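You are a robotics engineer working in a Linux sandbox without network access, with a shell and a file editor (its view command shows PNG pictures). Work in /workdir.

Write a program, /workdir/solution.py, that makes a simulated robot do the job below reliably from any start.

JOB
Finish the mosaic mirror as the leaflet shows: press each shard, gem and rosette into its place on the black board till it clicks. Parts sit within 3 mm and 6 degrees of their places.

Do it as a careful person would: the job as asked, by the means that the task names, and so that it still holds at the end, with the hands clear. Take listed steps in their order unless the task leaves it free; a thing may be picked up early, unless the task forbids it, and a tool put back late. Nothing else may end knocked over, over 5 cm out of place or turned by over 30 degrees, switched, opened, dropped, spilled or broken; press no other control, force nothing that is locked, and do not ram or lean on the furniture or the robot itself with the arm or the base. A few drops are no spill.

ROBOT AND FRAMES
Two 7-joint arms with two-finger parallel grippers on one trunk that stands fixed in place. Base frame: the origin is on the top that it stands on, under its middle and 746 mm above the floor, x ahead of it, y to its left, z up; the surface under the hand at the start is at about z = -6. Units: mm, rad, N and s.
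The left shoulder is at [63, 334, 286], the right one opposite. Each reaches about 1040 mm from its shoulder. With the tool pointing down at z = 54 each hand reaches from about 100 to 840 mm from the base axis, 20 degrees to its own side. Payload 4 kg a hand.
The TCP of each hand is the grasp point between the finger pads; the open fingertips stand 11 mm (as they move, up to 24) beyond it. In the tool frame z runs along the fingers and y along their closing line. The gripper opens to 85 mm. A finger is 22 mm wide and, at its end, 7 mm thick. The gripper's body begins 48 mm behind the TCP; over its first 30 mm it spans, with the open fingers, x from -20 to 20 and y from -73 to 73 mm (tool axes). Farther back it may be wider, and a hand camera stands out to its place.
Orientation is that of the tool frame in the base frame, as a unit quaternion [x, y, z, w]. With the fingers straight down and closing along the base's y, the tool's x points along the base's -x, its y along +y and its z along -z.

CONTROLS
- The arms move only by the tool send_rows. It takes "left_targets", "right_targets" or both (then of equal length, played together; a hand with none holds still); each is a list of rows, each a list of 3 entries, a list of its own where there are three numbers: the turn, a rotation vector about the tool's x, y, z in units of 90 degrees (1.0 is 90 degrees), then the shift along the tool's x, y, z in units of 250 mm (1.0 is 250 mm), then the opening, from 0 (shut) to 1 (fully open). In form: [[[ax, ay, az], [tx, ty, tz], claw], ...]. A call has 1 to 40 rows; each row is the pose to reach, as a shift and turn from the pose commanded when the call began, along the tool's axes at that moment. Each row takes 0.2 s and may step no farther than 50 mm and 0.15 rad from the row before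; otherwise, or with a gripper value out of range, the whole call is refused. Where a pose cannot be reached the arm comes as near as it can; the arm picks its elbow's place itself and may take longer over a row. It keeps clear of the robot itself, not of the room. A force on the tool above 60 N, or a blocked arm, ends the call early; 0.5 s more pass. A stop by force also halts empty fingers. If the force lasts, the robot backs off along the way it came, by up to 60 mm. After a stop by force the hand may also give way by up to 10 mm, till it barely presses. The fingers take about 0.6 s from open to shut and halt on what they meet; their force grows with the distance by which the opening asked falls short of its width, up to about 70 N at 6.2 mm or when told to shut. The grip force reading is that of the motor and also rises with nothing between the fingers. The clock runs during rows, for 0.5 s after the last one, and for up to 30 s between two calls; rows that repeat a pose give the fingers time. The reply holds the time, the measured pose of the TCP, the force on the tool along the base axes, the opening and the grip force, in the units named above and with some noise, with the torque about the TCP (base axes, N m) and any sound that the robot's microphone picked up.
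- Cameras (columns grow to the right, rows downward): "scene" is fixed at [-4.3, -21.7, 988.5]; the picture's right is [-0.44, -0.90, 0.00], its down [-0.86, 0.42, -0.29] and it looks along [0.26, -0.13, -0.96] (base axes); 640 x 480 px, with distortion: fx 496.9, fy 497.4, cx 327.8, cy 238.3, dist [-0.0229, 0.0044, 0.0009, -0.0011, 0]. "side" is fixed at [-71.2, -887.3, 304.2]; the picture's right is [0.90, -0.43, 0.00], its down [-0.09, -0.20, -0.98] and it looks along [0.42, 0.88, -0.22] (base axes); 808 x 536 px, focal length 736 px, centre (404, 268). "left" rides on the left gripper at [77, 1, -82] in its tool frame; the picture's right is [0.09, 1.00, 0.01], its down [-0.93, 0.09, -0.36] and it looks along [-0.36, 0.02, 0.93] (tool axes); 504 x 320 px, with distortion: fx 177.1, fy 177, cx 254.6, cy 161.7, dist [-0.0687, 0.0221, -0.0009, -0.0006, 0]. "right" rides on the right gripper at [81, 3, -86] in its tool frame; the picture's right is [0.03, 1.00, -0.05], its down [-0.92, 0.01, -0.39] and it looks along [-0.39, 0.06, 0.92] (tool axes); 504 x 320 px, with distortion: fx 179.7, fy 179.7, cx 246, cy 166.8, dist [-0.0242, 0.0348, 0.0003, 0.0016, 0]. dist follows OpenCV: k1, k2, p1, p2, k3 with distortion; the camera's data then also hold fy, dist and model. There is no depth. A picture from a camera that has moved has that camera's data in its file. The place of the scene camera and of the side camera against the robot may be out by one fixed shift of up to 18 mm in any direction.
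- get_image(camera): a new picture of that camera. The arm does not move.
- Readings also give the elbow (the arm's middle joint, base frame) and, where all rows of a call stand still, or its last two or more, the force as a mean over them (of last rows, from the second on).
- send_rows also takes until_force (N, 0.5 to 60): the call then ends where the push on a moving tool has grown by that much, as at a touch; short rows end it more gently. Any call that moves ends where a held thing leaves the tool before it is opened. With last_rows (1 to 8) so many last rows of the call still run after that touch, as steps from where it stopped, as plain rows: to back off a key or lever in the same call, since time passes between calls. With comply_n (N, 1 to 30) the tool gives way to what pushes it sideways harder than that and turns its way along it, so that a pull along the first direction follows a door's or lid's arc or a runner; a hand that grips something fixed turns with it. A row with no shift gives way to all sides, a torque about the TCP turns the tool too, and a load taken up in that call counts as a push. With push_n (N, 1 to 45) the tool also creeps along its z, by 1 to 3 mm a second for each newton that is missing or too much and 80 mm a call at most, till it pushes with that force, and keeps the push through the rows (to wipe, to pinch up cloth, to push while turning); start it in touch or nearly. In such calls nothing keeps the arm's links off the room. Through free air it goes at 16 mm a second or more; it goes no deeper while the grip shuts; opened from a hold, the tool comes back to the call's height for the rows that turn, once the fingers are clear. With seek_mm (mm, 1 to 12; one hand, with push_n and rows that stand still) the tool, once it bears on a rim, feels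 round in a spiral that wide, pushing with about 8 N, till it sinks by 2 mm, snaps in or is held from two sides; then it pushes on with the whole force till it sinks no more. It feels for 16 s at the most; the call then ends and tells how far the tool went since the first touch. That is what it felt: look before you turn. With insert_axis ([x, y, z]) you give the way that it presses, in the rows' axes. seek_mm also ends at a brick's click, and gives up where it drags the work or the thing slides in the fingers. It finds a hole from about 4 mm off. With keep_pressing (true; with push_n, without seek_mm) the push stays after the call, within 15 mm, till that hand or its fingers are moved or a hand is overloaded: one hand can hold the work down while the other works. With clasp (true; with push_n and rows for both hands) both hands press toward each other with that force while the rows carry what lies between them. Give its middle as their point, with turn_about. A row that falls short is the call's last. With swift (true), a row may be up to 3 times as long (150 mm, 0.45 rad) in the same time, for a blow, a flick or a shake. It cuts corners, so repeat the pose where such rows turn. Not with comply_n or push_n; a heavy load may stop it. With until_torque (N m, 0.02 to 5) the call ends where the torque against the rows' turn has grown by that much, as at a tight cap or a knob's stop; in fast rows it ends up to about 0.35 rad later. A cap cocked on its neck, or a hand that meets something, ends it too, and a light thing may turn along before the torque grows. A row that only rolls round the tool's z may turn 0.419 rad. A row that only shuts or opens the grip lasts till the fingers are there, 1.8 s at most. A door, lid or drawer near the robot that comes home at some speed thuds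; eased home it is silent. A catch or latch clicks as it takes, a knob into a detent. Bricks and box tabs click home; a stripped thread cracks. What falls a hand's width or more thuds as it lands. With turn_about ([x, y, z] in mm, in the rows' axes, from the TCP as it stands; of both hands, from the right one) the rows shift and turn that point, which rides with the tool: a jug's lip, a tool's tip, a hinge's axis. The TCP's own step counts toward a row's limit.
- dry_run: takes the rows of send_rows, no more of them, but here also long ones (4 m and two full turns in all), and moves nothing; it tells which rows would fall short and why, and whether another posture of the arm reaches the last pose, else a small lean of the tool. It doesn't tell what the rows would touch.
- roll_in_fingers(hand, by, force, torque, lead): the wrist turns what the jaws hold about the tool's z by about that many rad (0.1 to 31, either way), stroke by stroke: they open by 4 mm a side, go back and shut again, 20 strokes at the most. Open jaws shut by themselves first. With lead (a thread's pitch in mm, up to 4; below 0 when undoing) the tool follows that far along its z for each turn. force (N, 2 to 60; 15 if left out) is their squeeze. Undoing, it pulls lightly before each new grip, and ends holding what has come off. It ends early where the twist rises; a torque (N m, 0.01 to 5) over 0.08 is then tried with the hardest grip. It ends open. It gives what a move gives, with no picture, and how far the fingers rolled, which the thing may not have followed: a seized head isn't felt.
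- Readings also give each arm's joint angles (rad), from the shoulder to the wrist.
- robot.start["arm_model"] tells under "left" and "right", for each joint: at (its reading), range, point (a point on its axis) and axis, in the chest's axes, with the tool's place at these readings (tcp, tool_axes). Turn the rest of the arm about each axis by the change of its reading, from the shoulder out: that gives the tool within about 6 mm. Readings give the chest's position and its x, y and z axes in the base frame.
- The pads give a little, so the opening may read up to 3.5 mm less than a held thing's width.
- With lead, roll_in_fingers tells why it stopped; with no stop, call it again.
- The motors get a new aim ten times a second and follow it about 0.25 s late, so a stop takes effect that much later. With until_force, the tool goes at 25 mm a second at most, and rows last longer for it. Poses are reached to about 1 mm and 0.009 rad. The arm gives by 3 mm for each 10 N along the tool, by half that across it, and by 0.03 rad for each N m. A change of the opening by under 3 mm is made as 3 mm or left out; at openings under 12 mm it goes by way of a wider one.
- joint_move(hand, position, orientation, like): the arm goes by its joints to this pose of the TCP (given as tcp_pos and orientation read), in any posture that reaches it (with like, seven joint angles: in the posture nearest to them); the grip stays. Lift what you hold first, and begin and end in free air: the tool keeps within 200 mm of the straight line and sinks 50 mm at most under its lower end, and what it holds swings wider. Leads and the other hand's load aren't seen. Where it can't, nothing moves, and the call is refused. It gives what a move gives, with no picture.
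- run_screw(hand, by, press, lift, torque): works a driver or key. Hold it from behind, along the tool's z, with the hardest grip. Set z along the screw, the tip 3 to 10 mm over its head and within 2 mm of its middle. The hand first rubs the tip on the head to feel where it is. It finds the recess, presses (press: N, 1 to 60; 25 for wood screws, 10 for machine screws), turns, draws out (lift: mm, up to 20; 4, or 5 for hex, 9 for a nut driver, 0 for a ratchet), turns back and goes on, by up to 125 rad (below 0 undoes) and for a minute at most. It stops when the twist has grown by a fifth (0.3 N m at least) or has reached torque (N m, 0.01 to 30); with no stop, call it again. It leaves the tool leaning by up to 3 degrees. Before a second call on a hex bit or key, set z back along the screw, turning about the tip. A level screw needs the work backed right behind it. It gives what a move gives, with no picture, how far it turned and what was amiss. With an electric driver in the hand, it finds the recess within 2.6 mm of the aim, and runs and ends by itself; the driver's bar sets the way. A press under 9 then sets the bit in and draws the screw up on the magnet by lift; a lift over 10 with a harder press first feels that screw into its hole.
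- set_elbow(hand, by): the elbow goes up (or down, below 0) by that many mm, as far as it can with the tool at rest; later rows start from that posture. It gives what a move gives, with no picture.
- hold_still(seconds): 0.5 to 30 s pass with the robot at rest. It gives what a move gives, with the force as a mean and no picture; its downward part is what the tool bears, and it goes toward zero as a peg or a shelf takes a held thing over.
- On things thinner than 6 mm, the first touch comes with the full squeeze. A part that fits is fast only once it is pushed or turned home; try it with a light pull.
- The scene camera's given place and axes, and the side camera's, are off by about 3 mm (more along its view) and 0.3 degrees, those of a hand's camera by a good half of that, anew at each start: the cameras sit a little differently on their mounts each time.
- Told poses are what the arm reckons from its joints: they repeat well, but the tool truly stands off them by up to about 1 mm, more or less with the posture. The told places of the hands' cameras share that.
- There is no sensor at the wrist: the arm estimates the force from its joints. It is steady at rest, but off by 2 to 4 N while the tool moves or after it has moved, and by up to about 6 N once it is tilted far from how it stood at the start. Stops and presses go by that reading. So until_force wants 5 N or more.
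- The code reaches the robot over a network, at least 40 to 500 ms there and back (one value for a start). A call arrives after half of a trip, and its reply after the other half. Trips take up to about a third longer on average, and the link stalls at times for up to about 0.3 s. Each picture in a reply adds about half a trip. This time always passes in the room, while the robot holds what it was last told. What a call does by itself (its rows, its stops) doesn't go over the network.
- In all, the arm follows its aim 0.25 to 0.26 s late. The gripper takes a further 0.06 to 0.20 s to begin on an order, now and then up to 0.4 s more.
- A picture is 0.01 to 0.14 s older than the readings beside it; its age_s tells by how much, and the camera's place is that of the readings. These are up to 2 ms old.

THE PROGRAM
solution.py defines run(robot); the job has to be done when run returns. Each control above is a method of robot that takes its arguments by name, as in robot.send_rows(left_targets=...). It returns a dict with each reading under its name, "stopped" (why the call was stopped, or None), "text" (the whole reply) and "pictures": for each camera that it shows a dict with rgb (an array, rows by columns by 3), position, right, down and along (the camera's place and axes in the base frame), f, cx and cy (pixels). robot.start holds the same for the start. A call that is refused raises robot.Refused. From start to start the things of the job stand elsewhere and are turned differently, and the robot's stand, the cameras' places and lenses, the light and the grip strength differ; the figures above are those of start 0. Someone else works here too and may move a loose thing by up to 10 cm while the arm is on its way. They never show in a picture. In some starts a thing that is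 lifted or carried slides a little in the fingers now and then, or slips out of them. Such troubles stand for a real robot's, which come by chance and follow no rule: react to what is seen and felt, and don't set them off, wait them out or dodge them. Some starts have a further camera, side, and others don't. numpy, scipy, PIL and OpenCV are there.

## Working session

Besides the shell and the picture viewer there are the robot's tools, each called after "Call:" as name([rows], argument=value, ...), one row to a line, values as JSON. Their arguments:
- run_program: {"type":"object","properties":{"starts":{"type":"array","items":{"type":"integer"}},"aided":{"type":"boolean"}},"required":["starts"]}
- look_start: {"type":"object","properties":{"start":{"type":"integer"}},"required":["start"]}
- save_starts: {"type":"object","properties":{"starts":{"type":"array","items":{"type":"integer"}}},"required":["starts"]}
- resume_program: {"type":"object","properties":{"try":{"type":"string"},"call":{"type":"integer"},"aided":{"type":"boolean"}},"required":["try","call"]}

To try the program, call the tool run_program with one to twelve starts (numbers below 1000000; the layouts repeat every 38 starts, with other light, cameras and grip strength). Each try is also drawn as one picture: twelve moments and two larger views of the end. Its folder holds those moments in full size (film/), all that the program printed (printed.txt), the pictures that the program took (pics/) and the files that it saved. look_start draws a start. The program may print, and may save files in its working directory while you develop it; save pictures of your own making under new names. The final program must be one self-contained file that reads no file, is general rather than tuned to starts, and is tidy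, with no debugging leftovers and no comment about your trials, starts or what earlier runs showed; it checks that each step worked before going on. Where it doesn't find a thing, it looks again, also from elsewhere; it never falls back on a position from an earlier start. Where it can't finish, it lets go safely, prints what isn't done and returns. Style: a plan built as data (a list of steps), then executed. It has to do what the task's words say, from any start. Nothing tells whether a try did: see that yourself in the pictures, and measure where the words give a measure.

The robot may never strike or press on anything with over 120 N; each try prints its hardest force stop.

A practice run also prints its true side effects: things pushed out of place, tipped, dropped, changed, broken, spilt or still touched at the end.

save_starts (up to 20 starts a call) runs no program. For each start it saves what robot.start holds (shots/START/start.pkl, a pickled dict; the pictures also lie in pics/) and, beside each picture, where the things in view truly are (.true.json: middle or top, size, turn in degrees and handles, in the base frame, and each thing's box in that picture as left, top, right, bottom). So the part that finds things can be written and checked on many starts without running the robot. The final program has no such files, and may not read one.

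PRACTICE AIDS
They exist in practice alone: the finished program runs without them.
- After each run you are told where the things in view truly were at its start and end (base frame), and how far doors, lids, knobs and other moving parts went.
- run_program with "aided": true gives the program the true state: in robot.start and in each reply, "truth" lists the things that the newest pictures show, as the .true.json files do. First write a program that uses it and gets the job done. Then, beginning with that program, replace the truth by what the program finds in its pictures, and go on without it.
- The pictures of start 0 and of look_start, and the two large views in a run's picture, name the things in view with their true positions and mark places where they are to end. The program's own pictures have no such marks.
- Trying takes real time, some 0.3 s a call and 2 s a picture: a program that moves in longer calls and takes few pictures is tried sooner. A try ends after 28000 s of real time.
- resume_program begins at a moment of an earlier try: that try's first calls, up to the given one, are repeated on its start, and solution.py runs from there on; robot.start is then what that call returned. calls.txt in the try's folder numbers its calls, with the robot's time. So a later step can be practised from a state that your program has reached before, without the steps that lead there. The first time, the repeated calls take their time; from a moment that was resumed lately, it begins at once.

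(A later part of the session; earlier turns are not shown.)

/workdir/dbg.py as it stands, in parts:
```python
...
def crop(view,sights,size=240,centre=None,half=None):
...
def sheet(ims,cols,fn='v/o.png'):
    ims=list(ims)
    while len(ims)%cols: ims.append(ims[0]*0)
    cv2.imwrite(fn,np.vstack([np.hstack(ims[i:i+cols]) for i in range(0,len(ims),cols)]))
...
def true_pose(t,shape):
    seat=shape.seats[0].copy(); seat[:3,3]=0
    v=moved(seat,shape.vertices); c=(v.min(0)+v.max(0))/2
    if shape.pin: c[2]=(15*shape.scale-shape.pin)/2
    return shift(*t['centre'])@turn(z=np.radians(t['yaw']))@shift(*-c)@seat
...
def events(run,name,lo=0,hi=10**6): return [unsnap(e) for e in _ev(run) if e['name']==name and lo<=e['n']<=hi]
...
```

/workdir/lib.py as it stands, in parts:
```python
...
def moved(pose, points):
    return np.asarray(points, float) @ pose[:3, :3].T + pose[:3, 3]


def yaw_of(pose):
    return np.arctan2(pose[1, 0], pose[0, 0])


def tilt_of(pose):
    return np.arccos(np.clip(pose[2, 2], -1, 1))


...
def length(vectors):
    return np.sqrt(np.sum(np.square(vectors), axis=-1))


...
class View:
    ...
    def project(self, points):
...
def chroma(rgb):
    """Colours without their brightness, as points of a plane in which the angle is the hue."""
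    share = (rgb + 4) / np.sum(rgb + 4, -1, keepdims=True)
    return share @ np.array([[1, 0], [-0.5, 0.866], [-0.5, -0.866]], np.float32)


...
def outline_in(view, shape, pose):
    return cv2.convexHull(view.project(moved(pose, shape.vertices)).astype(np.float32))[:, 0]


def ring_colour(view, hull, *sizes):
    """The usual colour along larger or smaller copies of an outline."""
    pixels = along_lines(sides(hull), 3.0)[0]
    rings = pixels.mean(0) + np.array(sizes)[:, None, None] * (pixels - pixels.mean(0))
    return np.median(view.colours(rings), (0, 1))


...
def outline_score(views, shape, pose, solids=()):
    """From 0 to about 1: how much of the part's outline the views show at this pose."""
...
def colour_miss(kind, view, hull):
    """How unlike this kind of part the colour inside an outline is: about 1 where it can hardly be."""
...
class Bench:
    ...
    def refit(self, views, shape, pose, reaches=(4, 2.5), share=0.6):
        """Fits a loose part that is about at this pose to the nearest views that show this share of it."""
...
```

```bash
cd /workdir && cat src/e_room.py
```

```text
# ---------------------------------------------------------------- the things around the board

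TUB_HEIGHT, CLOTH_HEIGHT, LAMP_HEIGHT = 98.0, 130.0, 320.0
LEAFLET_WIDTH, LEAFLET_LEAN = 420.0, np.radians(62)
OTHER_FACE_DOUBT = 0.05


def overlooks(eye, point):
    """Whether an eye is high enough over a point to tell where on the table it is."""
    return unit(eye - point)[2] > 0.35


def stepped(image, cells, axis):
    return np.roll(image, -cells, axis)


def edginess(colours, _, axis):
    colours = cv2.blur(colours, (1, 7) if axis else (7, 1))
    return np.tanh(contrast(stepped(colours, 1, axis) - stepped(colours, -1, axis), colours) / 0.08)


def ridginess(colours, _, axis):
    light = np.log(cv2.blur(colours.mean(-1), (1, 7) if axis else (7, 1)) + 10)
    return np.tanh(np.maximum(light - np.maximum(stepped(light, 4, axis), stepped(light, -4, axis)), 0) / 0.1)


def paper_edge(colours, seen, axis):
    blue = np.log(cv2.blur(colours[..., 2], (3, 3)) + 10)
    paper = np.clip((blue - np.percentile(blue[seen], 35) - 0.1) / 0.35, 0, 1)
    return np.tanh(np.maximum(stepped(blue, 2, axis) - stepped(blue, -2, axis), 0) / 0.25) * stepped(paper, 3, axis)


def find_moved_board(views, board, solids):
    """The board, found by its outline around where it was."""
    grid = Plan2D((-340, -340), (340, 340), 2.0, board.pose)
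    _, pose = grid.best_place(views, sides(rectangle(*BOARD_SIZE[:2]) * board.scale), edginess, [0.0],
                              np.radians(np.arange(-60, 60, 1.5)), (-140, -140), (140, 140))
    return Board(pose, board.scale, board.seated).slid(views, solids)


def find_trays(views, board):
    """The poses of the trays' tops."""
    trays = []
    for side in (1, -1):
        grid = Plan2D((-340, -300), (400, 300), 2.0, board.row @ shift(y=side * 330))
        lines = sides(rectangle(*TRAY_SIZE[:2]) * board.scale)
        score, pose = grid.best_place(views, lines, edginess, [TRAY_SIZE[2] * board.scale],
                                      np.radians(np.arange(-25, 25.1, 1)), (-180, -145), (240, 145))
        trays += [pose] * bool(score > 0.4)
    return trays


def find_tubs(views, board):
    """Solids over the laundry tubs, the table's ends and what stands beyond, from the rims' corners nearest to the board."""
    solids = []
    for mirror in (np.eye(4), np.diag([1, -1, 1, 1])):
        grid = Plan2D((-240, 280), (460, 740), 2.0, board.row @ mirror)
        score, pose = grid.best_place(views, [((15, 0), (240, 0)), ((0, 15), (0, 160))], ridginess, (78, 84, 90, 96),
                                      np.radians(np.arange(-6, 6.1, 1.5)), (-220, 300), (210, 570))
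        pose[2, 3] = board.table
        if score > 0.25:
            solids += [placed(box((-7, -7, -50), (320, 240, TUB_HEIGHT)), pose),
                       placed(box((30, 25, -50), (300, 240, CLOTH_HEIGHT)), pose),
                       placed(box((-400, 180, -50), (500, 600, 4)), pose),
                       placed(box((-200, 250, -50), (500, 600, LAMP_HEIGHT)), pose)]
    return solids


def find_leaflet(views, board):
    """A solid over the leaflet's stand, from the lower edge of the paper."""
    half = LEAFLET_WIDTH / 2
    grid = Plan2D((60, -460), (440, 460), 2.0, board.row)
    _, pose = grid.best_place(views, [((0, -half), (0, half))], paper_edge, [1.0], np.radians(np.arange(-20, 20.1, 1)),
                              (100, -220), (380, 220))
    slope = (-np.sin(LEAFLET_LEAN), 0, np.cos(LEAFLET_LEAN), -3)
    return placed(np.vstack([slope, box((-50, -half - 12, -50), (300, half + 12, 275))]), pose)


@dataclass
class Bench:
    """What is known about the work: the board, the trays, what stands around them, and the parts."""
    POST = [prism(polygon(52, 8), -50, 140), box((0, -36, 80), (80, 36, 135)), box((-250, -40, 0), (35, 40, 1200))]
    board: Board
    shapes: dict = field(default_factory=dict)
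    trays: list = field(default_factory=list)
    fixtures: list = field(default_factory=list)
    loose: list = field(default_factory=list)
    sockets: list = field(default_factory=list)  # the holes in the trays in which the rosettes stood

    def with_part(self, old, new):
        return replace(self, loose=[new if part is old else part for part in self.loose])

    def survey(self, views):
        """Finds the trays, the tubs and the leaflet. The trays tell how each camera shows grey."""
        self.shapes = self.shapes or {kind: Shape(kind, self.board.scale) for kind in [*HUES, "gem"]}
        before, self.trays = self.trays, find_trays(views, self.board)
        for old, new in itertools.product(before, self.trays):
            if length((new - old)[:3, 3]) < 150:
                self.sockets = [moved(new @ inverse(old), hole) if length(hole - old[:3, 3]) < 200 else hole for hole in self.sockets]
        self.fixtures = find_tubs(views, self.board) + [find_leaflet(views, self.board)]
        patch = at_height(np.mgrid[-100:101:20, -80:81:20].reshape(2, -1).T, 0)
        points = np.vstack([moved(tray, patch) for tray in self.trays or [self.board.pose]])
        for camera in {view.camera for view in views}:
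            colours = np.vstack([view.colours(view.project(points)[None])[0][view.sees(points, self.fixtures)]
                                 for view in views if view.camera is camera])
            if len(colours) > 30:
                camera.grey = np.median((colours + 1) / (colours.mean(1, keepdims=True) + 1), 0)

    def supports(self):
        """The solids that parts may lie on."""
        tray = prism(rectangle(*TRAY_SIZE[:2]) * self.board.scale, -50, 0)
        table = np.array([(0, 0, 1, -self.board.table)])
        return [table] + [placed(tray, pose) for pose in self.trays] + self.board.solids()

    def solids(self, without=None):
        return self.supports() + [part.solid for part in self.loose if part is not without] + self.fixtures + self.POST

    def level(self, points):
        """The height of the supports under these points."""
        return np.max([np.where(gap_to(solid[:-2], points) <= 0, -solid[-1, 3], self.board.table)
                       for solid in self.supports()[1:]], 0)

    def wanted(self):
        """The shapes of all parts that are not yet in the board."""
        return [shape for shape in self.shapes.values()
                for _ in range(len(shape.seats) - sum(done is shape for done, _ in self.board.seated))]

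    def settled(self, shape, pose, nudge):
        """How a part that is about at this pose would come to rest, with its weight nudged to one side."""
        for _ in range(3):
            points, centre = moved(pose, shape.skin), moved(pose, shape.middle)
            x, y = (points[:, :2] - centre[:2] - nudge).T
            drop, *lean = linprog([1, 0, 0], np.column_stack([-np.ones(len(x)), -y, x]), points[:, 2] - self.level(points),
                                  bounds=[(None, None), (-0.3, 0.3), (-0.3, 0.3)]).x
            pose = shift(*centre) @ shift(z=drop) @ turn(*lean) @ shift(*-centre) @ pose
            if length(lean) < 0.02:
                break
        return pose

    def views_of(self, views, shape, pose, share):
        return [view for view in views if overlooks(view.eye, pose[:3, 3])
                and view.sees(moved(pose, shape.skin), self.fixtures).mean() > share]

    def fit_tile(self, views, shape, pose, reaches):
        """Fits a shard or a gem to the views: level on the side that is down, or in each way in which it could lean there."""
        def fit(start, give, reaches=(2.5, 1.5, 1)):
            return fit_part(views, shape, start, (20, 20, 12 * give, give, give, 0.5), reaches)

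        rough, side = fit(pose, 0.01, reaches).pose, shape.rest_near(pose)
        levels, ground = self.level(moved(rough, shape.skin)), rough @ inverse(side)
        uneven = np.ptp(levels) > 2
        rests = [shift(*ground[:2, 3], levels.max()) @ turn(z=yaw_of(ground)) @ side]
        options = [fit(rests[0], 1e-4)]
        options[0].score -= 0.15 * (self.level(options[0].middle + at_height(5 * SPOKES, 0)).max() < levels.max() - 4)
        for nudge in 7 * SPOKES[::4] if uneven else [np.zeros(2)]:
            rest = self.settled(shape, rough, nudge)
            if not any(shape.alike(rest, other, 5, 0.08) for other in rests):
                rests.append(rest)
                rest = self.settled(shape, fit(rest, 0.002).pose, nudge) if uneven else rest
                leaning = tilt_of(rest @ inverse(side)) > 0.02
                options.append(fit(rest, 0.01 if leaning else 1e-4))
                options[-1].score -= 0.04 * leaning
        if 0.3 < best_of(options).score < 0.65:
            options.append(fit(fit(rough, 0.1, reaches).pose, 0.1))
            options[-1].score -= 0.2
        return best_of(options)

    def fit_rosette(self, views, shape, pose, reaches):
        """Fits a rosette to the views: with its pin in a hole, or in each way in which it could lie outside of one."""
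        def fit(rest, yaw, level):
            start = shift(*rough.middle[:2], level) @ turn(z=yaw) @ shift(-moved(rest, shape.middle)[0]) @ rest
            return fit_part(views, shape, start, (20, 20, 1e-3, 1e-4, 1e-4, 0.01 + 0.3 * abs(rest[2, 0])), (2.5, 1.5, 1))

        rough = fit_part(views, shape, pose, (20, 20, 0.5, 1e-4, 1e-4, 0.01), reaches)
        level = self.level(rough.middle)
        at_hole = len(self.sockets) < len(shape.seats) or rough.is_over([*self.sockets, *self.board.holes])
        sunk = fit(np.eye(4), yaw_of(pose), level)
        if rough.score < 0.25 or at_hole and sunk.score > 0.8:
            return sunk
        options = [fit(rest, yaw, level) for rest in shape.rests
                   for yaw in yaw_of(level_axes(pose)) + np.arange(8 if abs(rest[2, 2]) < 0.99 else 1) * np.pi / 4]
        for option in sorted(options, key=lambda option: -option.score)[:3]:
            leeway = (20, 20, 5, 1e-4, 1e-4 + 0.05 * abs(option.pose[2, 0]), 0.1)
            options.append(fit_part(views, shape, option.pose, leeway, axes=level_axes(option.pose)))
            options[-1].score -= 0.08
        for option in options:
            if tilt_of(option.pose) > 3:
                option.score *= 1 + np.clip(3 * pin_shows(views, option), -0.3, 0.7)
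        lying = best_of(options)
        return sunk if sunk.score - lying.score > (-0.1 if at_hole else 0.15) else lying

    def refit(self, views, shape, pose, reaches=(4, 2.5), share=0.6):
        """Fits a loose part that is about at this pose to the nearest views that show this share of it."""
        views = sorted(self.views_of(views, shape, pose, share), key=lambda view: length(view.eye - pose[:3, 3]))[:4]
        if not views:
            return Sighting(shape, pose)
        best = (self.fit_rosette if shape.pin else self.fit_tile)(views, shape, pose, reaches)
        best.score -= 0.3 * np.median([colour_miss(shape.kind, view, outline_in(view, shape, best.pose)) for view in views])
        return best

    def inspect(self, views, part):
        """Fits a part to close views, also turned round and over, and tells whether it is still there."""
        shape, away = part.shape, unit((part.middle - views[-1].eye) * (1, 1, 0))
        share = 0.6 if self.views_of(views, shape, part.pose, 0.65) else 0.25
        options = [self.refit(views, shape, shift(*by * away) @ part.pose, (2,), share) for by in (0, -3, 3)]
        best = best_of(options + [self.refit(views, shape, part.pose, (7, 4, 2.5), share)])
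        if shape.pin and not best.toppled:
            best.pose = best.pose @ turn(z=petal_angle(views, best))
        for flip, doubt in () if shape.pin or best.on_edge else ((0, 0.0), (np.pi, OTHER_FACE_DOUBT)):
            rivals = [self.refit(views, shape, best.pose @ other) for other in shape.lookalikes(flip)]
            best = best_of([best] + [rival for rival in rivals if rival.score > best.score + doubt])
        if best.score > 0.45:
            part.pose, part.score = best.pose, best.score
        return best.score > 0.45

    def guesses(self, views, shapes, fallen):
        """Shapes and poses that may explain the blobs in the views: a few for each place. Fallen tiles don't lie face up."""
        found = []
        for view in views:
            for hull in blobs(view, self.board.table + 16, self.fixtures):
                place = view.on_level(hull.mean(0), self.board.table + 18)[0]
                if any(gap_to(solid, place) < 0 for solid in self.board.mosaic()):
                    continue
                for shape in shapes:
                    unlike = colour_miss(shape.kind, view, hull)
                    if unlike < 1.2:
                        rests = shape.rests[1:] if fallen else [np.eye(4)] + shape.rests[1:3] * bool(shape.pin)
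                        found += [(miss + unlike + 0.5 * (rest[2, 3] > 0), shape, pose) for rest in rests
                                  for miss, pose in matches(view, hull, shape, shift(z=self.level(place)) @ rest)]
        kept = []
        for _, shape, pose in sorted(found, key=lambda entry: entry[0]):
            near = [(other, at) for other, at in kept if length(at[:2, 3] - pose[:2, 3]) < 18]
            same = [at for other, at in near if other is shape]
            if len(near) < 6 and not (shape.pin and len(same) > 1) and not any(shape.alike(at, pose, 5, 0.3) for at in same):
                kept.append((shape, pose))
        return kept

    def likeliest(self, sightings):
        """The sightings that together explain the wanted parts best: one at most for each place and each part."""
        wanted, places = self.wanted(), []
        for sighting in sorted(sightings, key=lambda s: -s.score):
            done = [moved(self.board.pose @ seat, shape.middle) for shape, seat in self.board.seated if shape is sighting.shape]
            if sighting.score > 0.4 and not sighting.is_over(done):
                place = next((place for place in places if gap_to(sighting.solid, place[0].middle) < 6), None)
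                places.append([sighting]) if place is None else place.append(sighting)
        table = [[next((s for s in place if s.shape is shape), None) for shape in wanted] for place in places]
        scores = np.reshape([[s.score - 0.35 if s else 0 for s in row] for row in table], (len(places), len(wanted)))
        return [table[i][j] for i, j in zip(*linear_sum_assignment(scores, maximize=True)) if table[i][j]]

    def locate(self, views):
        """Finds the loose parts anew. Those that were known and are out of these views are kept."""
        wanted = Counter(self.wanted())
        sightings = [self.refit(views, part.shape, part.pose) if self.views_of(views, part.shape, part.pose, 0.9)
                     else Sighting(part.shape, part.pose, min(part.score, 0.55)) for part in self.loose]
        for sighting in sightings:
            sighting.score += OTHER_FACE_DOUBT * sighting.face_down
        sightings += [self.refit(views, shape, pose) for shape, pose in self.guesses(views, wanted, False)]
        unsure = wanted - Counter(part.shape for part in self.likeliest(sightings) if part.score > 0.65)
        for shape, pose in self.guesses(views, unsure, True) if unsure else []:
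            sightings.append(self.refit(views, shape, pose))
            sightings[-1].score -= OTHER_FACE_DOUBT
        self.loose = self.likeliest(sightings)
        if len(self.sockets) < len(Board.HOLES):
            self.sockets = [part.pose[:3, 3] for part in self.loose if part.shape.pin]
```

Call:
run_program(starts=[214403,701988,150911,428305,693452,837129,362018,975640])

```text
start 214403: the program ran to its end; ended at 654 s after 444 calls; force stops 0; side effects: none; picture: runs/030_start214403/film.png
truly, at the start (base frame, mm): black mirror board middle [322.0, -98.0, 4.0], turned -69.0 degrees; blue shard middle [434.0, -296.0, 14.0], turned 143.0 degrees; yellow shard middle [265.0, 104.0, 14.0], turned -133.0 degrees; pink shard middle [333.0, 230.0, 14.0], turned -82.0 degrees; teal shard middle [329.0, -409.0, 14.0], turned 46.0 degrees; orange shard middle [273.0, -356.0, 12.0], turned 138.0 degrees; purple shard middle [336.0, 159.0, 14.0], turned 66.0 degrees; green shard middle [431.0, -413.0, 14.0], turned -89.0 degrees; red shard middle [150.0, 187.0, 8.0], turned 72.0 degrees; white gem middle [414.0, 216.0, 14.0], turned -177.0 degrees; white gem middle [557.0, -315.0, 3.0], turned 166.0 degrees; gold rosette middle [387.0, 280.0, 10.0], turned -55.0 degrees; gold rosette middle [484.0, -260.0, 10.0], turned 45.0 degrees; gold rosette middle [430.0, 148.0, 10.0], turned 114.0 degrees; gold rosette middle [519.0, -393.0, 10.0], turned -69.0 degrees; mirror leaflet middle [622.0, -3.0, 128.0], turned -78.0 degrees
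truly, at the end (base frame, mm): black mirror board middle [323.0, -98.0, 4.0], turned -68.0 degrees; blue shard middle [376.0, -126.0, 16.0], turned -69.0 degrees; yellow shard middle [374.0, -76.0, 16.0], turned -69.0 degrees; pink shard middle [336.0, -37.0, 16.0], turned -68.0 degrees; teal shard middle [290.0, -41.0, 16.0], turned -68.0 degrees; orange shard middle [247.0, -72.0, 16.0], turned -68.0 degrees; purple shard middle [252.0, -122.0, 16.0], turned -69.0 degrees; green shard middle [282.0, -163.0, 16.0], turned -68.0 degrees; red shard middle [339.0, -162.0, 16.0], turned -69.0 degrees; white gem middle [273.0, 2.0, 16.0], turned 112.0 degrees; white gem middle [355.0, -206.0, 16.0], turned 111.0 degrees; gold rosette middle [209.0, -23.0, 12.0], turned -42.0 degrees; gold rosette middle [418.0, -180.0, 12.0], turned 74.0 degrees; gold rosette middle [336.0, 27.0, 12.0], turned 108.0 degrees; gold rosette middle [291.0, -231.0, 12.0], turned -156.0 degrees; blue shorts middle [358.0, 458.0, 33.0], its own corners (two of the hem, then the upper outer ends) [[357.0, 504.0, 1.0], [233.0, 464.0, 1.0], [260.0, 363.0, 5.0], [410.0, 374.0, 2.0]], the middle of its top edge [289.0, 419.0, 1.0], 18% lying open
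[444] The mosaic mirror is finished.

start 701988: the program ran to its end; ended at 889 s after 540 calls; force stops 0; side effects: none; picture: runs/030_start701988/film.png
truly, at the start (base frame, mm): black mirror board middle [342.0, 45.0, 5.0], turned -83.0 degrees; blue shard middle [497.0, -231.0, 15.0], turned -45.0 degrees; yellow shard middle [271.0, 237.0, 15.0], turned 99.0 degrees; pink shard middle [394.0, -292.0, 15.0], turned -43.0 degrees; teal shard middle [300.0, -312.0, 15.0], turned -26.0 degrees; orange shard middle [197.0, -237.0, 3.0], turned -61.0 degrees; purple shard middle [349.0, 277.0, 15.0], turned 11.0 degrees; green shard middle [281.0, 361.0, 15.0], turned -7.0 degrees; red shard middle [162.0, 340.0, 11.0], turned -30.0 degrees; white gem middle [435.0, 354.0, 15.0], turned 137.0 degrees; white gem middle [354.0, -165.0, 15.0], turned -103.0 degrees; gold rosette middle [407.0, 404.0, 11.0], turned -157.0 degrees; gold rosette middle [475.0, -140.0, 11.0], turned 92.0 degrees; gold rosette middle [426.0, 257.0, 11.0], turned 144.0 degrees; gold rosette middle [493.0, -287.0, 11.0], turned -141.0 degrees; second shard tray middle [386.0, -225.0, 2.0], turned -83.0 degrees
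truly, at the end (base frame, mm): black mirror board middle [376.0, 42.0, 5.0], turned -84.0 degrees; blue shard middle [422.0, -3.0, 17.0], turned -84.0 degrees; yellow shard middle [434.0, 50.0, 17.0], turned -84.0 degrees; pink shard middle [406.0, 100.0, 17.0], turned -84.0 degrees; teal shard middle [358.0, 110.0, 17.0], turned -84.0 degrees; orange shard middle [305.0, 89.0, 17.0], turned -83.0 degrees; purple shard middle [295.0, 37.0, 17.0], turned -84.0 degrees; green shard middle [315.0, -13.0, 17.0], turned -84.0 degrees; red shard middle [374.0, -29.0, 17.0], turned -84.0 degrees; white gem middle [353.0, 159.0, 17.0], turned 96.0 degrees; white gem middle [377.0, -78.0, 17.0], turned -84.0 degrees; gold rosette middle [280.0, 151.0, 13.0], turned -103.0 degrees; gold rosette middle [450.0, -70.0, 13.0], turned 98.0 degrees; gold rosette middle [425.0, 167.0, 13.0], turned 127.0 degrees; gold rosette middle [305.0, -86.0, 13.0], turned -177.0 degrees
[56] find the board and the parts: the board is not where it seemed to be
[481] press in rosette 4: the right arm did not get there: stopped in row 4 (right hand): the held thing left the tool; the commanded pose is now the measur
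[540] The mosaic mirror is finished.

start 150911: the program ran to its end; ended at 661 s after 436 calls; force stops 0; side effects: none; picture: runs/030_start150911/film.png
truly, at the start (base frame, mm): black mirror board middle [318.0, -72.0, 6.0], turned -78.0 degrees; blue shard middle [391.0, 214.0, 17.0], turned -7.0 degrees; yellow shard middle [105.0, 87.0, 9.0], turned 7.0 degrees; pink shard middle [276.0, 233.0, 17.0], turned -61.0 degrees; teal shard middle [310.0, -432.0, 17.0], turned -10.0 degrees; orange shard middle [262.0, -333.0, 17.0], turned -29.0 degrees; purple shard middle [254.0, 116.0, 17.0], turned 10.0 degrees; green shard middle [386.0, -378.0, 17.0], turned -106.0 degrees; red shard middle [130.0, 224.0, 17.0], turned 114.0 degrees; white gem middle [388.0, -262.0, 17.0], turned -167.0 degrees; white gem middle [488.0, -275.0, 17.0], turned 128.0 degrees; gold rosette middle [356.0, 296.0, 12.0], turned 122.0 degrees; gold rosette middle [459.0, -242.0, 12.0], turned -45.0 degrees; gold rosette middle [389.0, 143.0, 12.0], turned 57.0 degrees; gold rosette middle [496.0, -394.0, 12.0], turned 166.0 degrees; mirror leaflet middle [595.0, -28.0, 129.0], turned -76.0 degrees
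truly, at the end (base frame, mm): black mirror board middle [318.0, -72.0, 6.0], turned -78.0 degrees; blue shard middle [371.0, -113.0, 19.0], turned -78.0 degrees; yellow shard middle [379.0, -57.0, 19.0], turned -78.0 degrees; pink shard middle [344.0, -7.0, 19.0], turned -78.0 degrees; teal shard middle [291.0, -2.0, 19.0], turned -78.0 degrees; orange shard middle [238.0, -29.0, 19.0], turned -78.0 degrees; purple shard middle [234.0, -86.0, 19.0], turned -78.0 degrees; green shard middle [260.0, -136.0, 19.0], turned -78.0 degrees; red shard middle [324.0, -146.0, 19.0], turned -78.0 degrees; white gem middle [281.0, 49.0, 19.0], turned -78.0 degrees; white gem middle [333.0, -197.0, 19.0], turned 102.0 degrees; gold rosette middle [205.0, 33.0, 14.0], turned 103.0 degrees; gold rosette middle [408.0, -181.0, 14.0], turned -53.0 degrees; gold rosette middle [356.0, 65.0, 14.0], turned 44.0 degrees; gold rosette middle [257.0, -213.0, 14.0], turned 131.0 degrees; blue shorts middle [342.0, 469.0, 33.0], its own corners (two of the hem, then the upper outer ends) [[343.0, 516.0, 1.0], [218.0, 480.0, 1.0], [241.0, 378.0, 5.0], [391.0, 384.0, 2.0]], the middle of its top edge [272.0, 434.0, 1.0], 18% lying open
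[436] The mosaic mirror is finished.

start 428305: the program ran to its end; ended at 716 s after 445 calls; force stops 0; side effects: none; picture: runs/030_start428305/film.png
truly, at the start (base frame, mm): black mirror board middle [322.0, -98.0, 4.0], turned -69.0 degrees; blue shard middle [434.0, -296.0, 14.0], turned 143.0 degrees; yellow shard middle [265.0, 104.0, 14.0], turned -133.0 degrees; pink shard middle [333.0, 230.0, 14.0], turned -82.0 degrees; teal shard middle [329.0, -409.0, 14.0], turned 46.0 degrees; orange shard middle [273.0, -354.0, 12.0], turned 139.0 degrees; purple shard middle [336.0, 159.0, 14.0], turned 66.0 degrees; green shard middle [431.0, -413.0, 14.0], turned -89.0 degrees; red shard middle [153.0, 190.0, 8.0], turned 73.0 degrees; white gem middle [414.0, 216.0, 14.0], turned -177.0 degrees; white gem middle [557.0, -315.0, 3.0], turned 166.0 degrees; gold rosette middle [387.0, 280.0, 10.0], turned -55.0 degrees; gold rosette middle [484.0, -260.0, 10.0], turned 45.0 degrees; gold rosette middle [430.0, 148.0, 10.0], turned 114.0 degrees; gold rosette middle [519.0, -393.0, 10.0], turned -69.0 degrees; second shard tray middle [412.0, -350.0, 1.0], turned -75.0 degrees
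truly, at the end (base frame, mm): black mirror board middle [323.0, -97.0, 4.0], turned -69.0 degrees; blue shard middle [376.0, -126.0, 16.0], turned -69.0 degrees; yellow shard middle [374.0, -76.0, 16.0], turned -69.0 degrees; pink shard middle [336.0, -37.0, 16.0], turned -69.0 degrees; teal shard middle [290.0, -40.0, 16.0], turned -68.0 degrees; orange shard middle [247.0, -72.0, 16.0], turned -69.0 degrees; purple shard middle [252.0, -122.0, 16.0], turned -69.0 degrees; green shard middle [282.0, -162.0, 16.0], turned -68.0 degrees; red shard middle [339.0, -161.0, 16.0], turned -69.0 degrees; white gem middle [273.0, 3.0, 16.0], turned 111.0 degrees; white gem middle [355.0, -205.0, 16.0], turned 112.0 degrees; gold rosette middle [210.0, -22.0, 12.0], turned -68.0 degrees; gold rosette middle [418.0, -180.0, 12.0], turned 48.0 degrees; gold rosette middle [337.0, 28.0, 12.0], turned 120.0 degrees; gold rosette middle [291.0, -230.0, 12.0], turned -129.0 degrees; blue shorts middle [358.0, 458.0, 33.0], its own corners (two of the hem, then the upper outer ends) [[357.0, 504.0, 1.0], [233.0, 464.0, 1.0], [260.0, 363.0, 5.0], [410.0, 374.0, 2.0]], the middle of its top edge [289.0, 419.0, 1.0], 18% lying open
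[445] The mosaic mirror is finished.

start 693452: the program ran to its end; ended at 849 s after 494 calls; force stops 0; side effects: none; picture: runs/030_start693452/film.png
truly, at the start (base frame, mm): black mirror board middle [329.0, -63.0, 9.0], turned -99.0 degrees; blue shard middle [319.0, -297.0, 20.0], turned -20.0 degrees; yellow shard middle [207.0, 199.0, 15.0], turned -16.0 degrees; pink shard middle [291.0, -385.0, 20.0], turned -44.0 degrees; teal shard middle [184.0, -392.0, 20.0], turned 86.0 degrees; orange shard middle [182.0, -310.0, 20.0], turned -5.0 degrees; purple shard middle [502.0, 208.0, 20.0], turned 69.0 degrees; green shard middle [382.0, 280.0, 20.0], turned 99.0 degrees; red shard middle [252.0, 298.0, 20.0], turned -46.0 degrees; white gem middle [402.0, 172.0, 20.0], turned 22.0 degrees; white gem middle [401.0, -341.0, 20.0], turned -159.0 degrees; gold rosette middle [499.0, 266.0, 15.0], turned -77.0 degrees; gold rosette middle [410.0, -274.0, 15.0], turned -32.0 degrees; gold rosette middle [473.0, 113.0, 15.0], turned 133.0 degrees; gold rosette middle [386.0, -428.0, 15.0], turned -30.0 degrees; purple t-shirt middle [371.0, -602.0, 39.0], its own corners (two of the hem, then the upper outer ends) [[388.0, -523.0, 5.0], [394.0, -601.0, 5.0], [271.0, -604.0, 4.0], [453.0, -554.0, 6.0]], the middle of its top edge [305.0, -684.0, 5.0], 17% lying open
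truly, at the end (base frame, mm): black mirror board middle [328.0, -63.0, 9.0], turned -99.0 degrees; blue shard middle [362.0, -120.0, 22.0], turned -99.0 degrees; yellow shard middle [389.0, -71.0, 22.0], turned -99.0 degrees; pink shard middle [374.0, -11.0, 22.0], turned -99.0 degrees; teal shard middle [328.0, 12.0, 22.0], turned -99.0 degrees; orange shard middle [268.0, 5.0, 22.0], turned -99.0 degrees; purple shard middle [244.0, -46.0, 22.0], turned -99.0 degrees; green shard middle [251.0, -102.0, 22.0], turned -99.0 degrees; red shard middle [307.0, -134.0, 22.0], turned -99.0 degrees; white gem middle [336.0, 63.0, 22.0], turned 81.0 degrees; white gem middle [297.0, -185.0, 22.0], turned -99.0 degrees; gold rosette middle [260.0, 75.0, 17.0], turned -10.0 degrees; gold rosette middle [373.0, -197.0, 17.0], turned -36.0 degrees; gold rosette middle [411.0, 51.0, 17.0], turned 143.0 degrees; gold rosette middle [221.0, -173.0, 17.0], turned -39.0 degrees; purple t-shirt middle [371.0, -602.0, 39.0], its own corners (two of the hem, then the upper outer ends) [[388.0, -523.0, 5.0], [394.0, -601.0, 5.0], [271.0, -604.0, 4.0], [453.0, -554.0, 6.0]], the middle of its top edge [305.0, -684.0, 5.0], 17% lying open
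[494] The mosaic mirror is finished.

start 837129: the program ran to its end; ended at 729 s after 470 calls; force stops 0; side effects: none; picture: runs/030_start837129/film.png
truly, at the start (base frame, mm): black mirror board middle [369.0, -45.0, 0.0], turned -81.0 degrees; blue shard middle [502.0, -321.0, 10.0], turned -180.0 degrees; yellow shard middle [282.0, 282.0, 10.0], turned -113.0 degrees; pink shard middle [388.0, 255.0, 10.0], turned 125.0 degrees; teal shard middle [324.0, -370.0, 10.0], turned 117.0 degrees; orange shard middle [303.0, -273.0, 10.0], turned -134.0 degrees; purple shard middle [385.0, 151.0, 10.0], turned 53.0 degrees; green shard middle [374.0, -398.0, 10.0], turned -144.0 degrees; red shard middle [171.0, 285.0, -2.0], turned -14.0 degrees; white gem middle [491.0, 246.0, 10.0], turned 140.0 degrees; white gem middle [416.0, -219.0, 10.0], turned 113.0 degrees; gold rosette middle [449.0, 312.0, 6.0], turned 143.0 degrees; gold rosette middle [478.0, -248.0, 6.0], turned -12.0 degrees; gold rosette middle [459.0, 169.0, 6.0], turned -58.0 degrees; gold rosette middle [484.0, -391.0, 6.0], turned -66.0 degrees; mirror leaflet middle [643.0, -20.0, 124.0], turned -88.0 degrees
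truly, at the end (base frame, mm): black mirror board middle [369.0, -47.0, 0.0], turned -82.0 degrees; blue shard middle [416.0, -88.0, 12.0], turned -82.0 degrees; yellow shard middle [426.0, -37.0, 12.0], turned -82.0 degrees; pink shard middle [396.0, 11.0, 12.0], turned -81.0 degrees; teal shard middle [349.0, 19.0, 12.0], turned -82.0 degrees; orange shard middle [298.0, -4.0, 12.0], turned -82.0 degrees; purple shard middle [291.0, -55.0, 12.0], turned -82.0 degrees; green shard middle [313.0, -103.0, 12.0], turned -82.0 degrees; red shard middle [370.0, -115.0, 12.0], turned -82.0 degrees; white gem middle [342.0, 66.0, 12.0], turned 98.0 degrees; white gem middle [376.0, -163.0, 12.0], turned 98.0 degrees; gold rosette middle [272.0, 55.0, 8.0], turned 154.0 degrees; gold rosette middle [446.0, -153.0, 8.0], turned 7.0 degrees; gold rosette middle [412.0, 76.0, 8.0], turned -81.0 degrees; gold rosette middle [306.0, -173.0, 8.0], turned -115.0 degrees
[71] press in the teal shard: the teal part is not where it was
[470] The mosaic mirror is finished.

start 362018: the program ran to its end; ended at 622 s after 398 calls; force stops 0; side effects: none; picture: runs/030_start362018/film.png
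truly, at the start (base frame, mm): black mirror board middle [333.0, -90.0, 9.0], turned -90.0 degrees; blue shard middle [429.0, 185.0, 20.0], turned 22.0 degrees; yellow shard middle [206.0, 276.0, 20.0], turned -128.0 degrees; pink shard middle [331.0, 229.0, 20.0], turned 164.0 degrees; teal shard middle [226.0, -432.0, 20.0], turned -104.0 degrees; orange shard middle [182.0, -315.0, 16.0], turned -90.0 degrees; purple shard middle [341.0, 116.0, 20.0], turned 106.0 degrees; green shard middle [379.0, -418.0, 20.0], turned -17.0 degrees; red shard middle [216.0, 112.0, 20.0], turned 107.0 degrees; white gem middle [363.0, -319.0, 20.0], turned -85.0 degrees; white gem middle [430.0, -353.0, 20.0], turned 32.0 degrees; gold rosette middle [441.0, 269.0, 15.0], turned -61.0 degrees; gold rosette middle [439.0, -297.0, 15.0], turned -17.0 degrees; gold rosette middle [443.0, 117.0, 15.0], turned 152.0 degrees; gold rosette middle [435.0, -449.0, 15.0], turned 109.0 degrees; mirror leaflet middle [599.0, -32.0, 132.0], turned -91.0 degrees
truly, at the end (base frame, mm): black mirror board middle [335.0, -89.0, 9.0], turned -90.0 degrees; blue shard middle [378.0, -140.0, 22.0], turned -90.0 degrees; yellow shard middle [396.0, -87.0, 22.0], turned -90.0 degrees; pink shard middle [372.0, -32.0, 22.0], turned -89.0 degrees; teal shard middle [324.0, -17.0, 22.0], turned -89.0 degrees; orange shard middle [267.0, -33.0, 22.0], turned -90.0 degrees; purple shard middle [252.0, -86.0, 22.0], turned -90.0 degrees; green shard middle [268.0, -140.0, 22.0], turned -90.0 degrees; red shard middle [326.0, -161.0, 22.0], turned -90.0 degrees; white gem middle [323.0, 33.0, 22.0], turned -90.0 degrees; white gem middle [325.0, -212.0, 22.0], turned 91.0 degrees; gold rosette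 middle [248.0, 33.0, 17.0], turned -34.0 degrees; gold rosette middle [400.0, -212.0, 17.0], turned 2.0 degrees; gold rosette middle [398.0, 34.0, 17.0], turned 153.0 degrees; gold rosette middle [250.0, -213.0, 17.0], turned 63.0 degrees
[398] The mosaic mirror is finished.

start 975640: the program ran to its end; ended at 1094 s after 643 calls; force stops 0; side effects: none; picture: runs/030_start975640/film.png
truly, at the start (base frame, mm): black mirror board middle [329.0, -63.0, 9.0], turned -99.0 degrees; blue shard middle [319.0, -297.0, 20.0], turned -20.0 degrees; yellow shard middle [207.0, 198.0, 15.0], turned -17.0 degrees; pink shard middle [291.0, -385.0, 20.0], turned -44.0 degrees; teal shard middle [184.0, -392.0, 20.0], turned 86.0 degrees; orange shard middle [182.0, -310.0, 20.0], turned -5.0 degrees; purple shard middle [502.0, 208.0, 20.0], turned 69.0 degrees; green shard middle [382.0, 280.0, 20.0], turned 99.0 degrees; red shard middle [252.0, 298.0, 20.0], turned -46.0 degrees; white gem middle [402.0, 172.0, 20.0], turned 22.0 degrees; white gem middle [401.0, -341.0, 20.0], turned -159.0 degrees; gold rosette middle [499.0, 266.0, 15.0], turned -77.0 degrees; gold rosette middle [410.0, -274.0, 15.0], turned -32.0 degrees; gold rosette middle [473.0, 113.0, 15.0], turned 133.0 degrees; gold rosette middle [386.0, -428.0, 15.0], turned -30.0 degrees; mirror leaflet middle [610.0, -99.0, 132.0], turned -97.0 degrees
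truly, at the end (base frame, mm): black mirror board middle [330.0, -63.0, 9.0], turned -99.0 degrees; blue shard middle [364.0, -120.0, 22.0], turned -98.0 degrees; yellow shard middle [391.0, -70.0, 22.0], turned -98.0 degrees; pink shard middle [376.0, -11.0, 22.0], turned -99.0 degrees; teal shard middle [329.0, 12.0, 22.0], turned -99.0 degrees; orange shard middle [182.0, -310.0, 20.0], turned -5.0 degrees; purple shard middle [502.0, 208.0, 20.0], turned 69.0 degrees; green shard middle [382.0, 280.0, 20.0], turned 99.0 degrees; red shard middle [309.0, -134.0, 22.0], turned -99.0 degrees; white gem middle [402.0, 172.0, 20.0], turned 22.0 degrees; white gem middle [401.0, -341.0, 20.0], turned -159.0 degrees; gold rosette middle [499.0, 266.0, 15.0], turned -77.0 degrees; gold rosette middle [410.0, -274.0, 15.0], turned -32.0 degrees; gold rosette middle [473.0, 113.0, 15.0], turned 133.0 degrees; gold rosette middle [386.0, -428.0, 15.0], turned -30.0 degrees; purple t-shirt middle [371.0, -602.0, 39.0], its own corners (two of the hem, then the upper outer ends) [[388.0, -523.0, 5.0], [394.0, -601.0, 5.0], [271.0, -604.0, 4.0], [453.0, -554.0, 6.0]], the middle of its top edge [305.0, -684.0, 5.0], 17% lying open
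[298] press in the green shard: the green part is not where it was
[335] press in the green shard: the green part is not where it was
[373] press in the green shard: the green part is not where it was
[412] press in the green shard: the green part is not where it was
[449] press in the green shard: the green part is not where it was
[488] press in the green shard: the green part is not where it was
[525] press in the green shard: the green part is not where it was
[564] press in the green shard: the green part is not where it was
[601] press in the green shard: the green part is not where it was
[640] press in the green shard: the green part is not where it was
[643] Not done: press in the green shard; press in the purple shard; press in the orange shard; press in gem 1; press in gem 2; press in rosette 1; press in
```

```bash
cd /workdir && cat t56.py; cat hooks.py; grep -E '==|seated' runs/030_start975640/log.txt | cut -c1-120; python t56.py 975640:298 975640:335
```

```text
from dbg import *
import sys
ims=[]
for a in sys.argv[1:]:
    r,n=a.split(':'); e=events('start'+r,'inspect',0,int(n))[-1]; b,views,p=e['args']
    print(a,e['n'],e['result'],len(views),[round(v.sees(moved(p.pose,p.shape.skin),b.fixtures).mean(),2) for v in views],[round(b.refit([v],p.shape,p.pose,share=.1).score,2) for v in views])
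    ims.append(np.hstack([label(scene_of(v,b),a) for v in (views*2)[-2:]]))
sheet(ims,1)


def install_hooks(G, count, events):
    memo = {}

    def snap(o):
        n = type(o).__name__
        if n == "Shape":
            return {"@": n, "kind": o.kind, "scale": o.scale}
        if n == "Arm":
            return {"@": n, **{k: snap(v) for k, v in vars(o).items() if k not in ("robot", "hulls")}, "hulls": {}}
        if n in ("View", "Camera", "Board", "Bench", "Sighting", "Move"):
            d = {k: snap(v) for k, v in vars(o).items() if k != "rgb"}
            if n == "View":
                d["rgb"] = memo.setdefault(id(o.rgb), (o.rgb, o.rgb.astype(np.uint8)))[1]
            return {"@": n, **d}
        if isinstance(o, (list, tuple)):
            return type(o)(map(snap, o))
        if isinstance(o, dict):
            return {k: snap(v) for k, v in o.items()}
        return o.copy() if isinstance(o, np.ndarray) else o if isinstance(o, (int, float, str, bool, np.generic)) else None

    def hook(owner, name):
        f = getattr(G[owner], name) if owner else G[name]

        def g(*a, **k):
            state = lambda: snap([{"bench": x.bench, "arms": x.arms} if type(x).__name__ in ("Job", "Planner") else x for x in a])
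            e = {"n": count(), "name": name, "args": state()}
            events.append(e)
            r = f(*a, **k)
            e["after"], e["result"] = state(), snap(r)
            return r
        setattr(G[owner], name, g) if owner else G.__setitem__(name, g)
    for owner, name in (("Bench", "inspect"), ("Bench", "locate"), ("Job", "track_board"), ("Planner", "moves"), ("", "fit_held")):
        hook(owner, name)
[72] == teal push left [ 184.8 -392.5   19.7] s0.75 tilt0.00 lean0.25 c14.1
[88] == teal fit right [ 167.5 -387.7   19.7] s0.80 tilt0.00 lean0.57 c9.0
[105] seated 0.73 [ 1.4  0.2 -0.4] [317.5 -61.1] -98.7
[113] == pink fit right [ 287.8 -386.6   19.7] s0.84 tilt0.00 lean0.19 c3.9
[140] == pink press right [373.   -8.6  24.7] s0.87 tilt0.00 lean0.00 c0.0
[150] seated 0.96 [ 0.  -0.1  0. ] [317.9 -61.5] -98.6
[158] == yellow fit right [208.5 199.7  14.5] s0.84 tilt0.19 lean0.00 c1.2
[205] == yellow press left [391.3 -69.4  26.1] s0.60 tilt0.00 lean0.00 c0.0
[215] seated 0.6 [ 0.2  0.3 -0.3] [317.9 -61.8] -98.7
[223] == blue fit left [ 318.3 -298.3   19.7] s0.81 tilt0.00 lean0.00 c1.4
[252] == blue press left [ 365.1 -121.    24.7] s0.86 tilt0.00 lean0.00 c0.0
[262] seated 0.79 [0.  0.1 0. ] [318.5 -61.9] -98.4
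[273] == red fit right [253.2 296.3  19.7] s0.80 tilt0.00 lean0.00 c0.8
[289] seated 0.72 [ 0.1  0.  -0. ] [318.5 -61.7] -98.6
975640:298 298 False 2 [np.float64(1.0), np.float64(1.0)] [np.float64(0.25), np.float64(0.59)]
975640:335 335 False 2 [np.float64(1.0), np.float64(1.0)] [np.float64(0.28), np.float64(0.55)]
```

View /workdir/v/o.png

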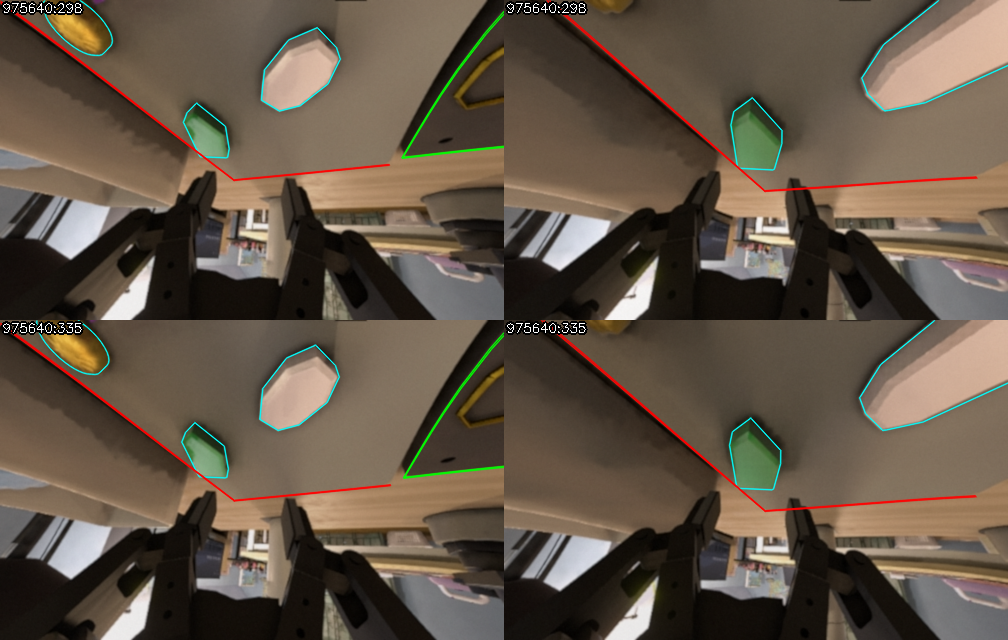

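```bash
cd /workdir && cat dbg.py | head -70
```

```text
from lib import *
import pickle
np.set_printoptions(precision=2,suppress=True,linewidth=170)
def crop(view,sights,size=240,centre=None,half=None):
    s=sights[0] if sights else None
    if centre is None:
        u=view.project(moved(s.pose,s.shape.vertices)); centre=(u.min(0)+u.max(0))/2; half=np.ptp(u,axis=0).max()*.65+4
    k=size/2/half
    M=np.array([[k,0,size/2-k*centre[0]],[0,k,size/2-k*centre[1]]])
    im=cv2.warpAffine(np.clip(view.rgb,0,255).astype(np.uint8)[:,:,::-1].copy(),M,(size,size),flags=cv2.INTER_CUBIC)
    for s in sights:
        f=lambda X:((view.project(moved(s.pose,X))-centre)*k+size/2)
        h=cv2.convexHull(f(s.shape.vertices).astype(np.float32))
        cv2.polylines(im,[np.round(h*16).astype(np.int32)],True,(255,255,0),1,cv2.LINE_AA,4)
        for a,b in s.shape.creases(moved(inverse(s.pose),view.eye)):
            cv2.polylines(im,[np.round(f(np.array([a,b]))*16).astype(np.int32)],False,(0,0,0),1,cv2.LINE_AA,4)
    return im
def label(im,t,y=12): cv2.putText(im,t,(2,y),0,.42,(0,0,0),3); cv2.putText(im,t,(2,y),0,.42,(255,255,255),1); return im
def sheet(ims,cols,fn='v/o.png'):
    ims=list(ims)
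    while len(ims)%cols: ims.append(ims[0]*0)
    cv2.imwrite(fn,np.vstack([np.hstack(ims[i:i+cols]) for i in range(0,len(ims),cols)]))
def tool_of(r,h): return pose_of(Rotation.from_quat(r[h+'_orientation']).as_matrix(),r[h+'_tcp_pos'])
def kind_of(t):
    w=t['name'].split()
    return w[0] if w[-1]=='shard' else w[-1] if w[-1] in('gem','rosette') else None
def true_pose(t,shape):
    seat=shape.seats[0].copy(); seat[:3,3]=0
    v=moved(seat,shape.vertices); c=(v.min(0)+v.max(0))/2
    if shape.pin: c[2]=(15*shape.scale-shape.pin)/2
    return shift(*t['centre'])@turn(z=np.radians(t['yaw']))@shift(*-c)@seat
def true_board(T):
    b=[t for t in T if 'board' in t['name']][0]; s=b['size'][0]/306
    return Board(shift(*b['centre'])@turn(z=np.radians(b['yaw']))@shift(0,-11.65*s,4.7*s),s)
import glob
def mkview(d):
    v=View.__new__(View); v.__dict__.update(d); v.rgb=v.rgb.astype(np.float32)
    if 'mount' in d: v.camera=CAMS.setdefault(tuple(d['mount']),Camera(None,d['mount']))
    return v
CAMS={}
def survey(s):
    f=sorted(glob.glob(f'runs/00[89]_start{s}/log.pkl'))[-1]
    L,b,T=pickle.load(open(f,'rb'))
    return [mkview(d) for t,d in L],Board(b['pose'],b['scale'])
def bgr(v,size=None):
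    im=np.clip(v.rgb,0,255).astype(np.uint8)[:,:,::-1].copy()
    return cv2.resize(im,size,interpolation=cv2.INTER_AREA) if size else im
SURV=[0,2,5,6,7,10,11,17,18,37]
def draw_solid(im,v,solid,col,k=1,zmin=None):
    from scipy.spatial import HalfspaceIntersection
    from scipy.optimize import linprog
    if zmin is not None: solid=np.vstack([solid,(0,0,-1,zmin)])
    c=linprog([0,0,0,-1],A_ub=np.column_stack([solid[:,:3],np.ones(len(solid))]),b_ub=-solid[:,3],bounds=(None,None)).x[:3]
    P=HalfspaceIntersection(solid,c).intersections; on=np.abs(P@solid[:,:3].T+solid[:,3])<1e-4
    for i in range(len(P)):
        for j in range(i):
            if (on[i]&on[j]).sum()>=2:
                u=v.project(np.linspace(P[i],P[j],12))*k
                if np.abs(u).max()<3000: cv2.polylines(im,[np.round(u*16).astype(np.int32)],False,col,1,cv2.LINE_AA,4)
import lib,functools
SHP=functools.lru_cache(None)(Shape)
def unsnap(o):
    if isinstance(o,(list,tuple)): return type(o)(map(unsnap,o))
    if isinstance(o,dict):
        if '@' not in o: return {k:unsnap(v) for k,v in o.items()}
        if o['@']=='Shape': return SHP(o['kind'],o['scale'])
        if o['@']=='Camera': return CAMS.setdefault(tuple(o['mount'])+tuple(o['grey'])+tuple(o['leeway']),Camera(o['leeway'],o['mount'].copy(),o['grey']))
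        c=getattr(lib,o['@']); x=c.__new__(c); x.__dict__.update({k:unsnap(v) for k,v in o.items() if k!='@'})
        if o['@']=='Arm' and not isinstance(x.column,list): x.column=[x.column]
        if o['@']=='Bench': x.__dict__.setdefault('sockets',[])
```

```bash
cd /workdir && cat > t61.py <<'E'
from dbg import *
ims=[]
for n in (298,335,373):
    e=events('start975640','inspect',0,n)[-1]; b,views,p=e['args']
    s=p.shape
    print(n,p.middle,np.degrees(yaw_of(p.pose)),p.score,tilt_of(p.pose),views[0].camera.grey, views[0].camera.mount)
    f=b.refit(views,s,p.pose,(7,4,2.5))
    print(' fit',f.middle,np.degrees(yaw_of(f.pose)),f.score,[round(outline_score([v],s,f.pose),2) for v in views],[round(colour_miss(s.kind,v,outline_in(v,s,f.pose)),2) for v in views])
    for v in views:
        c=ring_colour(v,outline_in(v,s,f.pose),.25,.6); t=chroma(c/v.camera.grey); print('  ',c,length(t),np.degrees(np.arctan2(t[1],t[0])))
    if n<340: ims+=[crop(v,[x],300) if x else crop(v,[],300,centre=v.project(f.middle),half=50) for v in views for x in (f,None)]
sheet(ims,4)
t=true_pose({'centre':[382,280,20],'yaw':99},s); print('true',moved(t,s.middle),np.degrees(yaw_of(t)),[round(outline_score([v],s,t),2) for v in views])
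E
python t61.py
```

```text
298 [383.82 276.    19.68] -36.137214537951905 0.8700490149985763 2.475566823160081e-07 [1.16 1.01 0.84] [-0.08  1.22  2.46  0.    0.   -0.  ]
 fit [384.69 275.98  19.68] -36.42817605040188 0.4083162713190711 [np.float64(0.6), np.float64(0.7)] [np.float64(1.24), np.float64(0.36)]
   [122.43 158.46 118.81] 0.10985408 163.32187
   [ 97.02 133.7   84.32] 0.13047642 140.04341
335 [383.9  276.1   19.68] -36.25159434995275 0.8990956837732496 2.1950781140709318e-07 [1.16 1.01 0.84] [-0.08  1.22  2.46  0.    0.   -0.  ]
 fit [384.79 275.63  19.68] -36.52072485234359 0.40047869775099787 [np.float64(0.59), np.float64(0.66)] [np.float64(1.11), np.float64(0.4)]
   [120.64 158.24 116.8 ] 0.112751685 160.79762
   [ 91.32 125.    80.03] 0.12736678 141.27351
373 [383.85 276.02  19.68] -36.10705126084489 0.8958740190877567 1.9428737179048833e-07 [1.16 1.01 0.84] [-0.08  1.22  2.46  0.    0.   -0.  ]
 fit [384.84 275.73  19.68] -36.53428935057391 0.4171085963676947 [np.float64(0.63), np.float64(0.68)] [np.float64(1.24), np.float64(0.34)]
   [121.47 156.72 117.87] 0.10899534 163.35393
   [ 91.12 125.58  78.9 ] 0.13073663 139.2715
true [383.67 276.04  20.  ] -36.0 [np.float64(0.57), np.float64(0.66)]
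```

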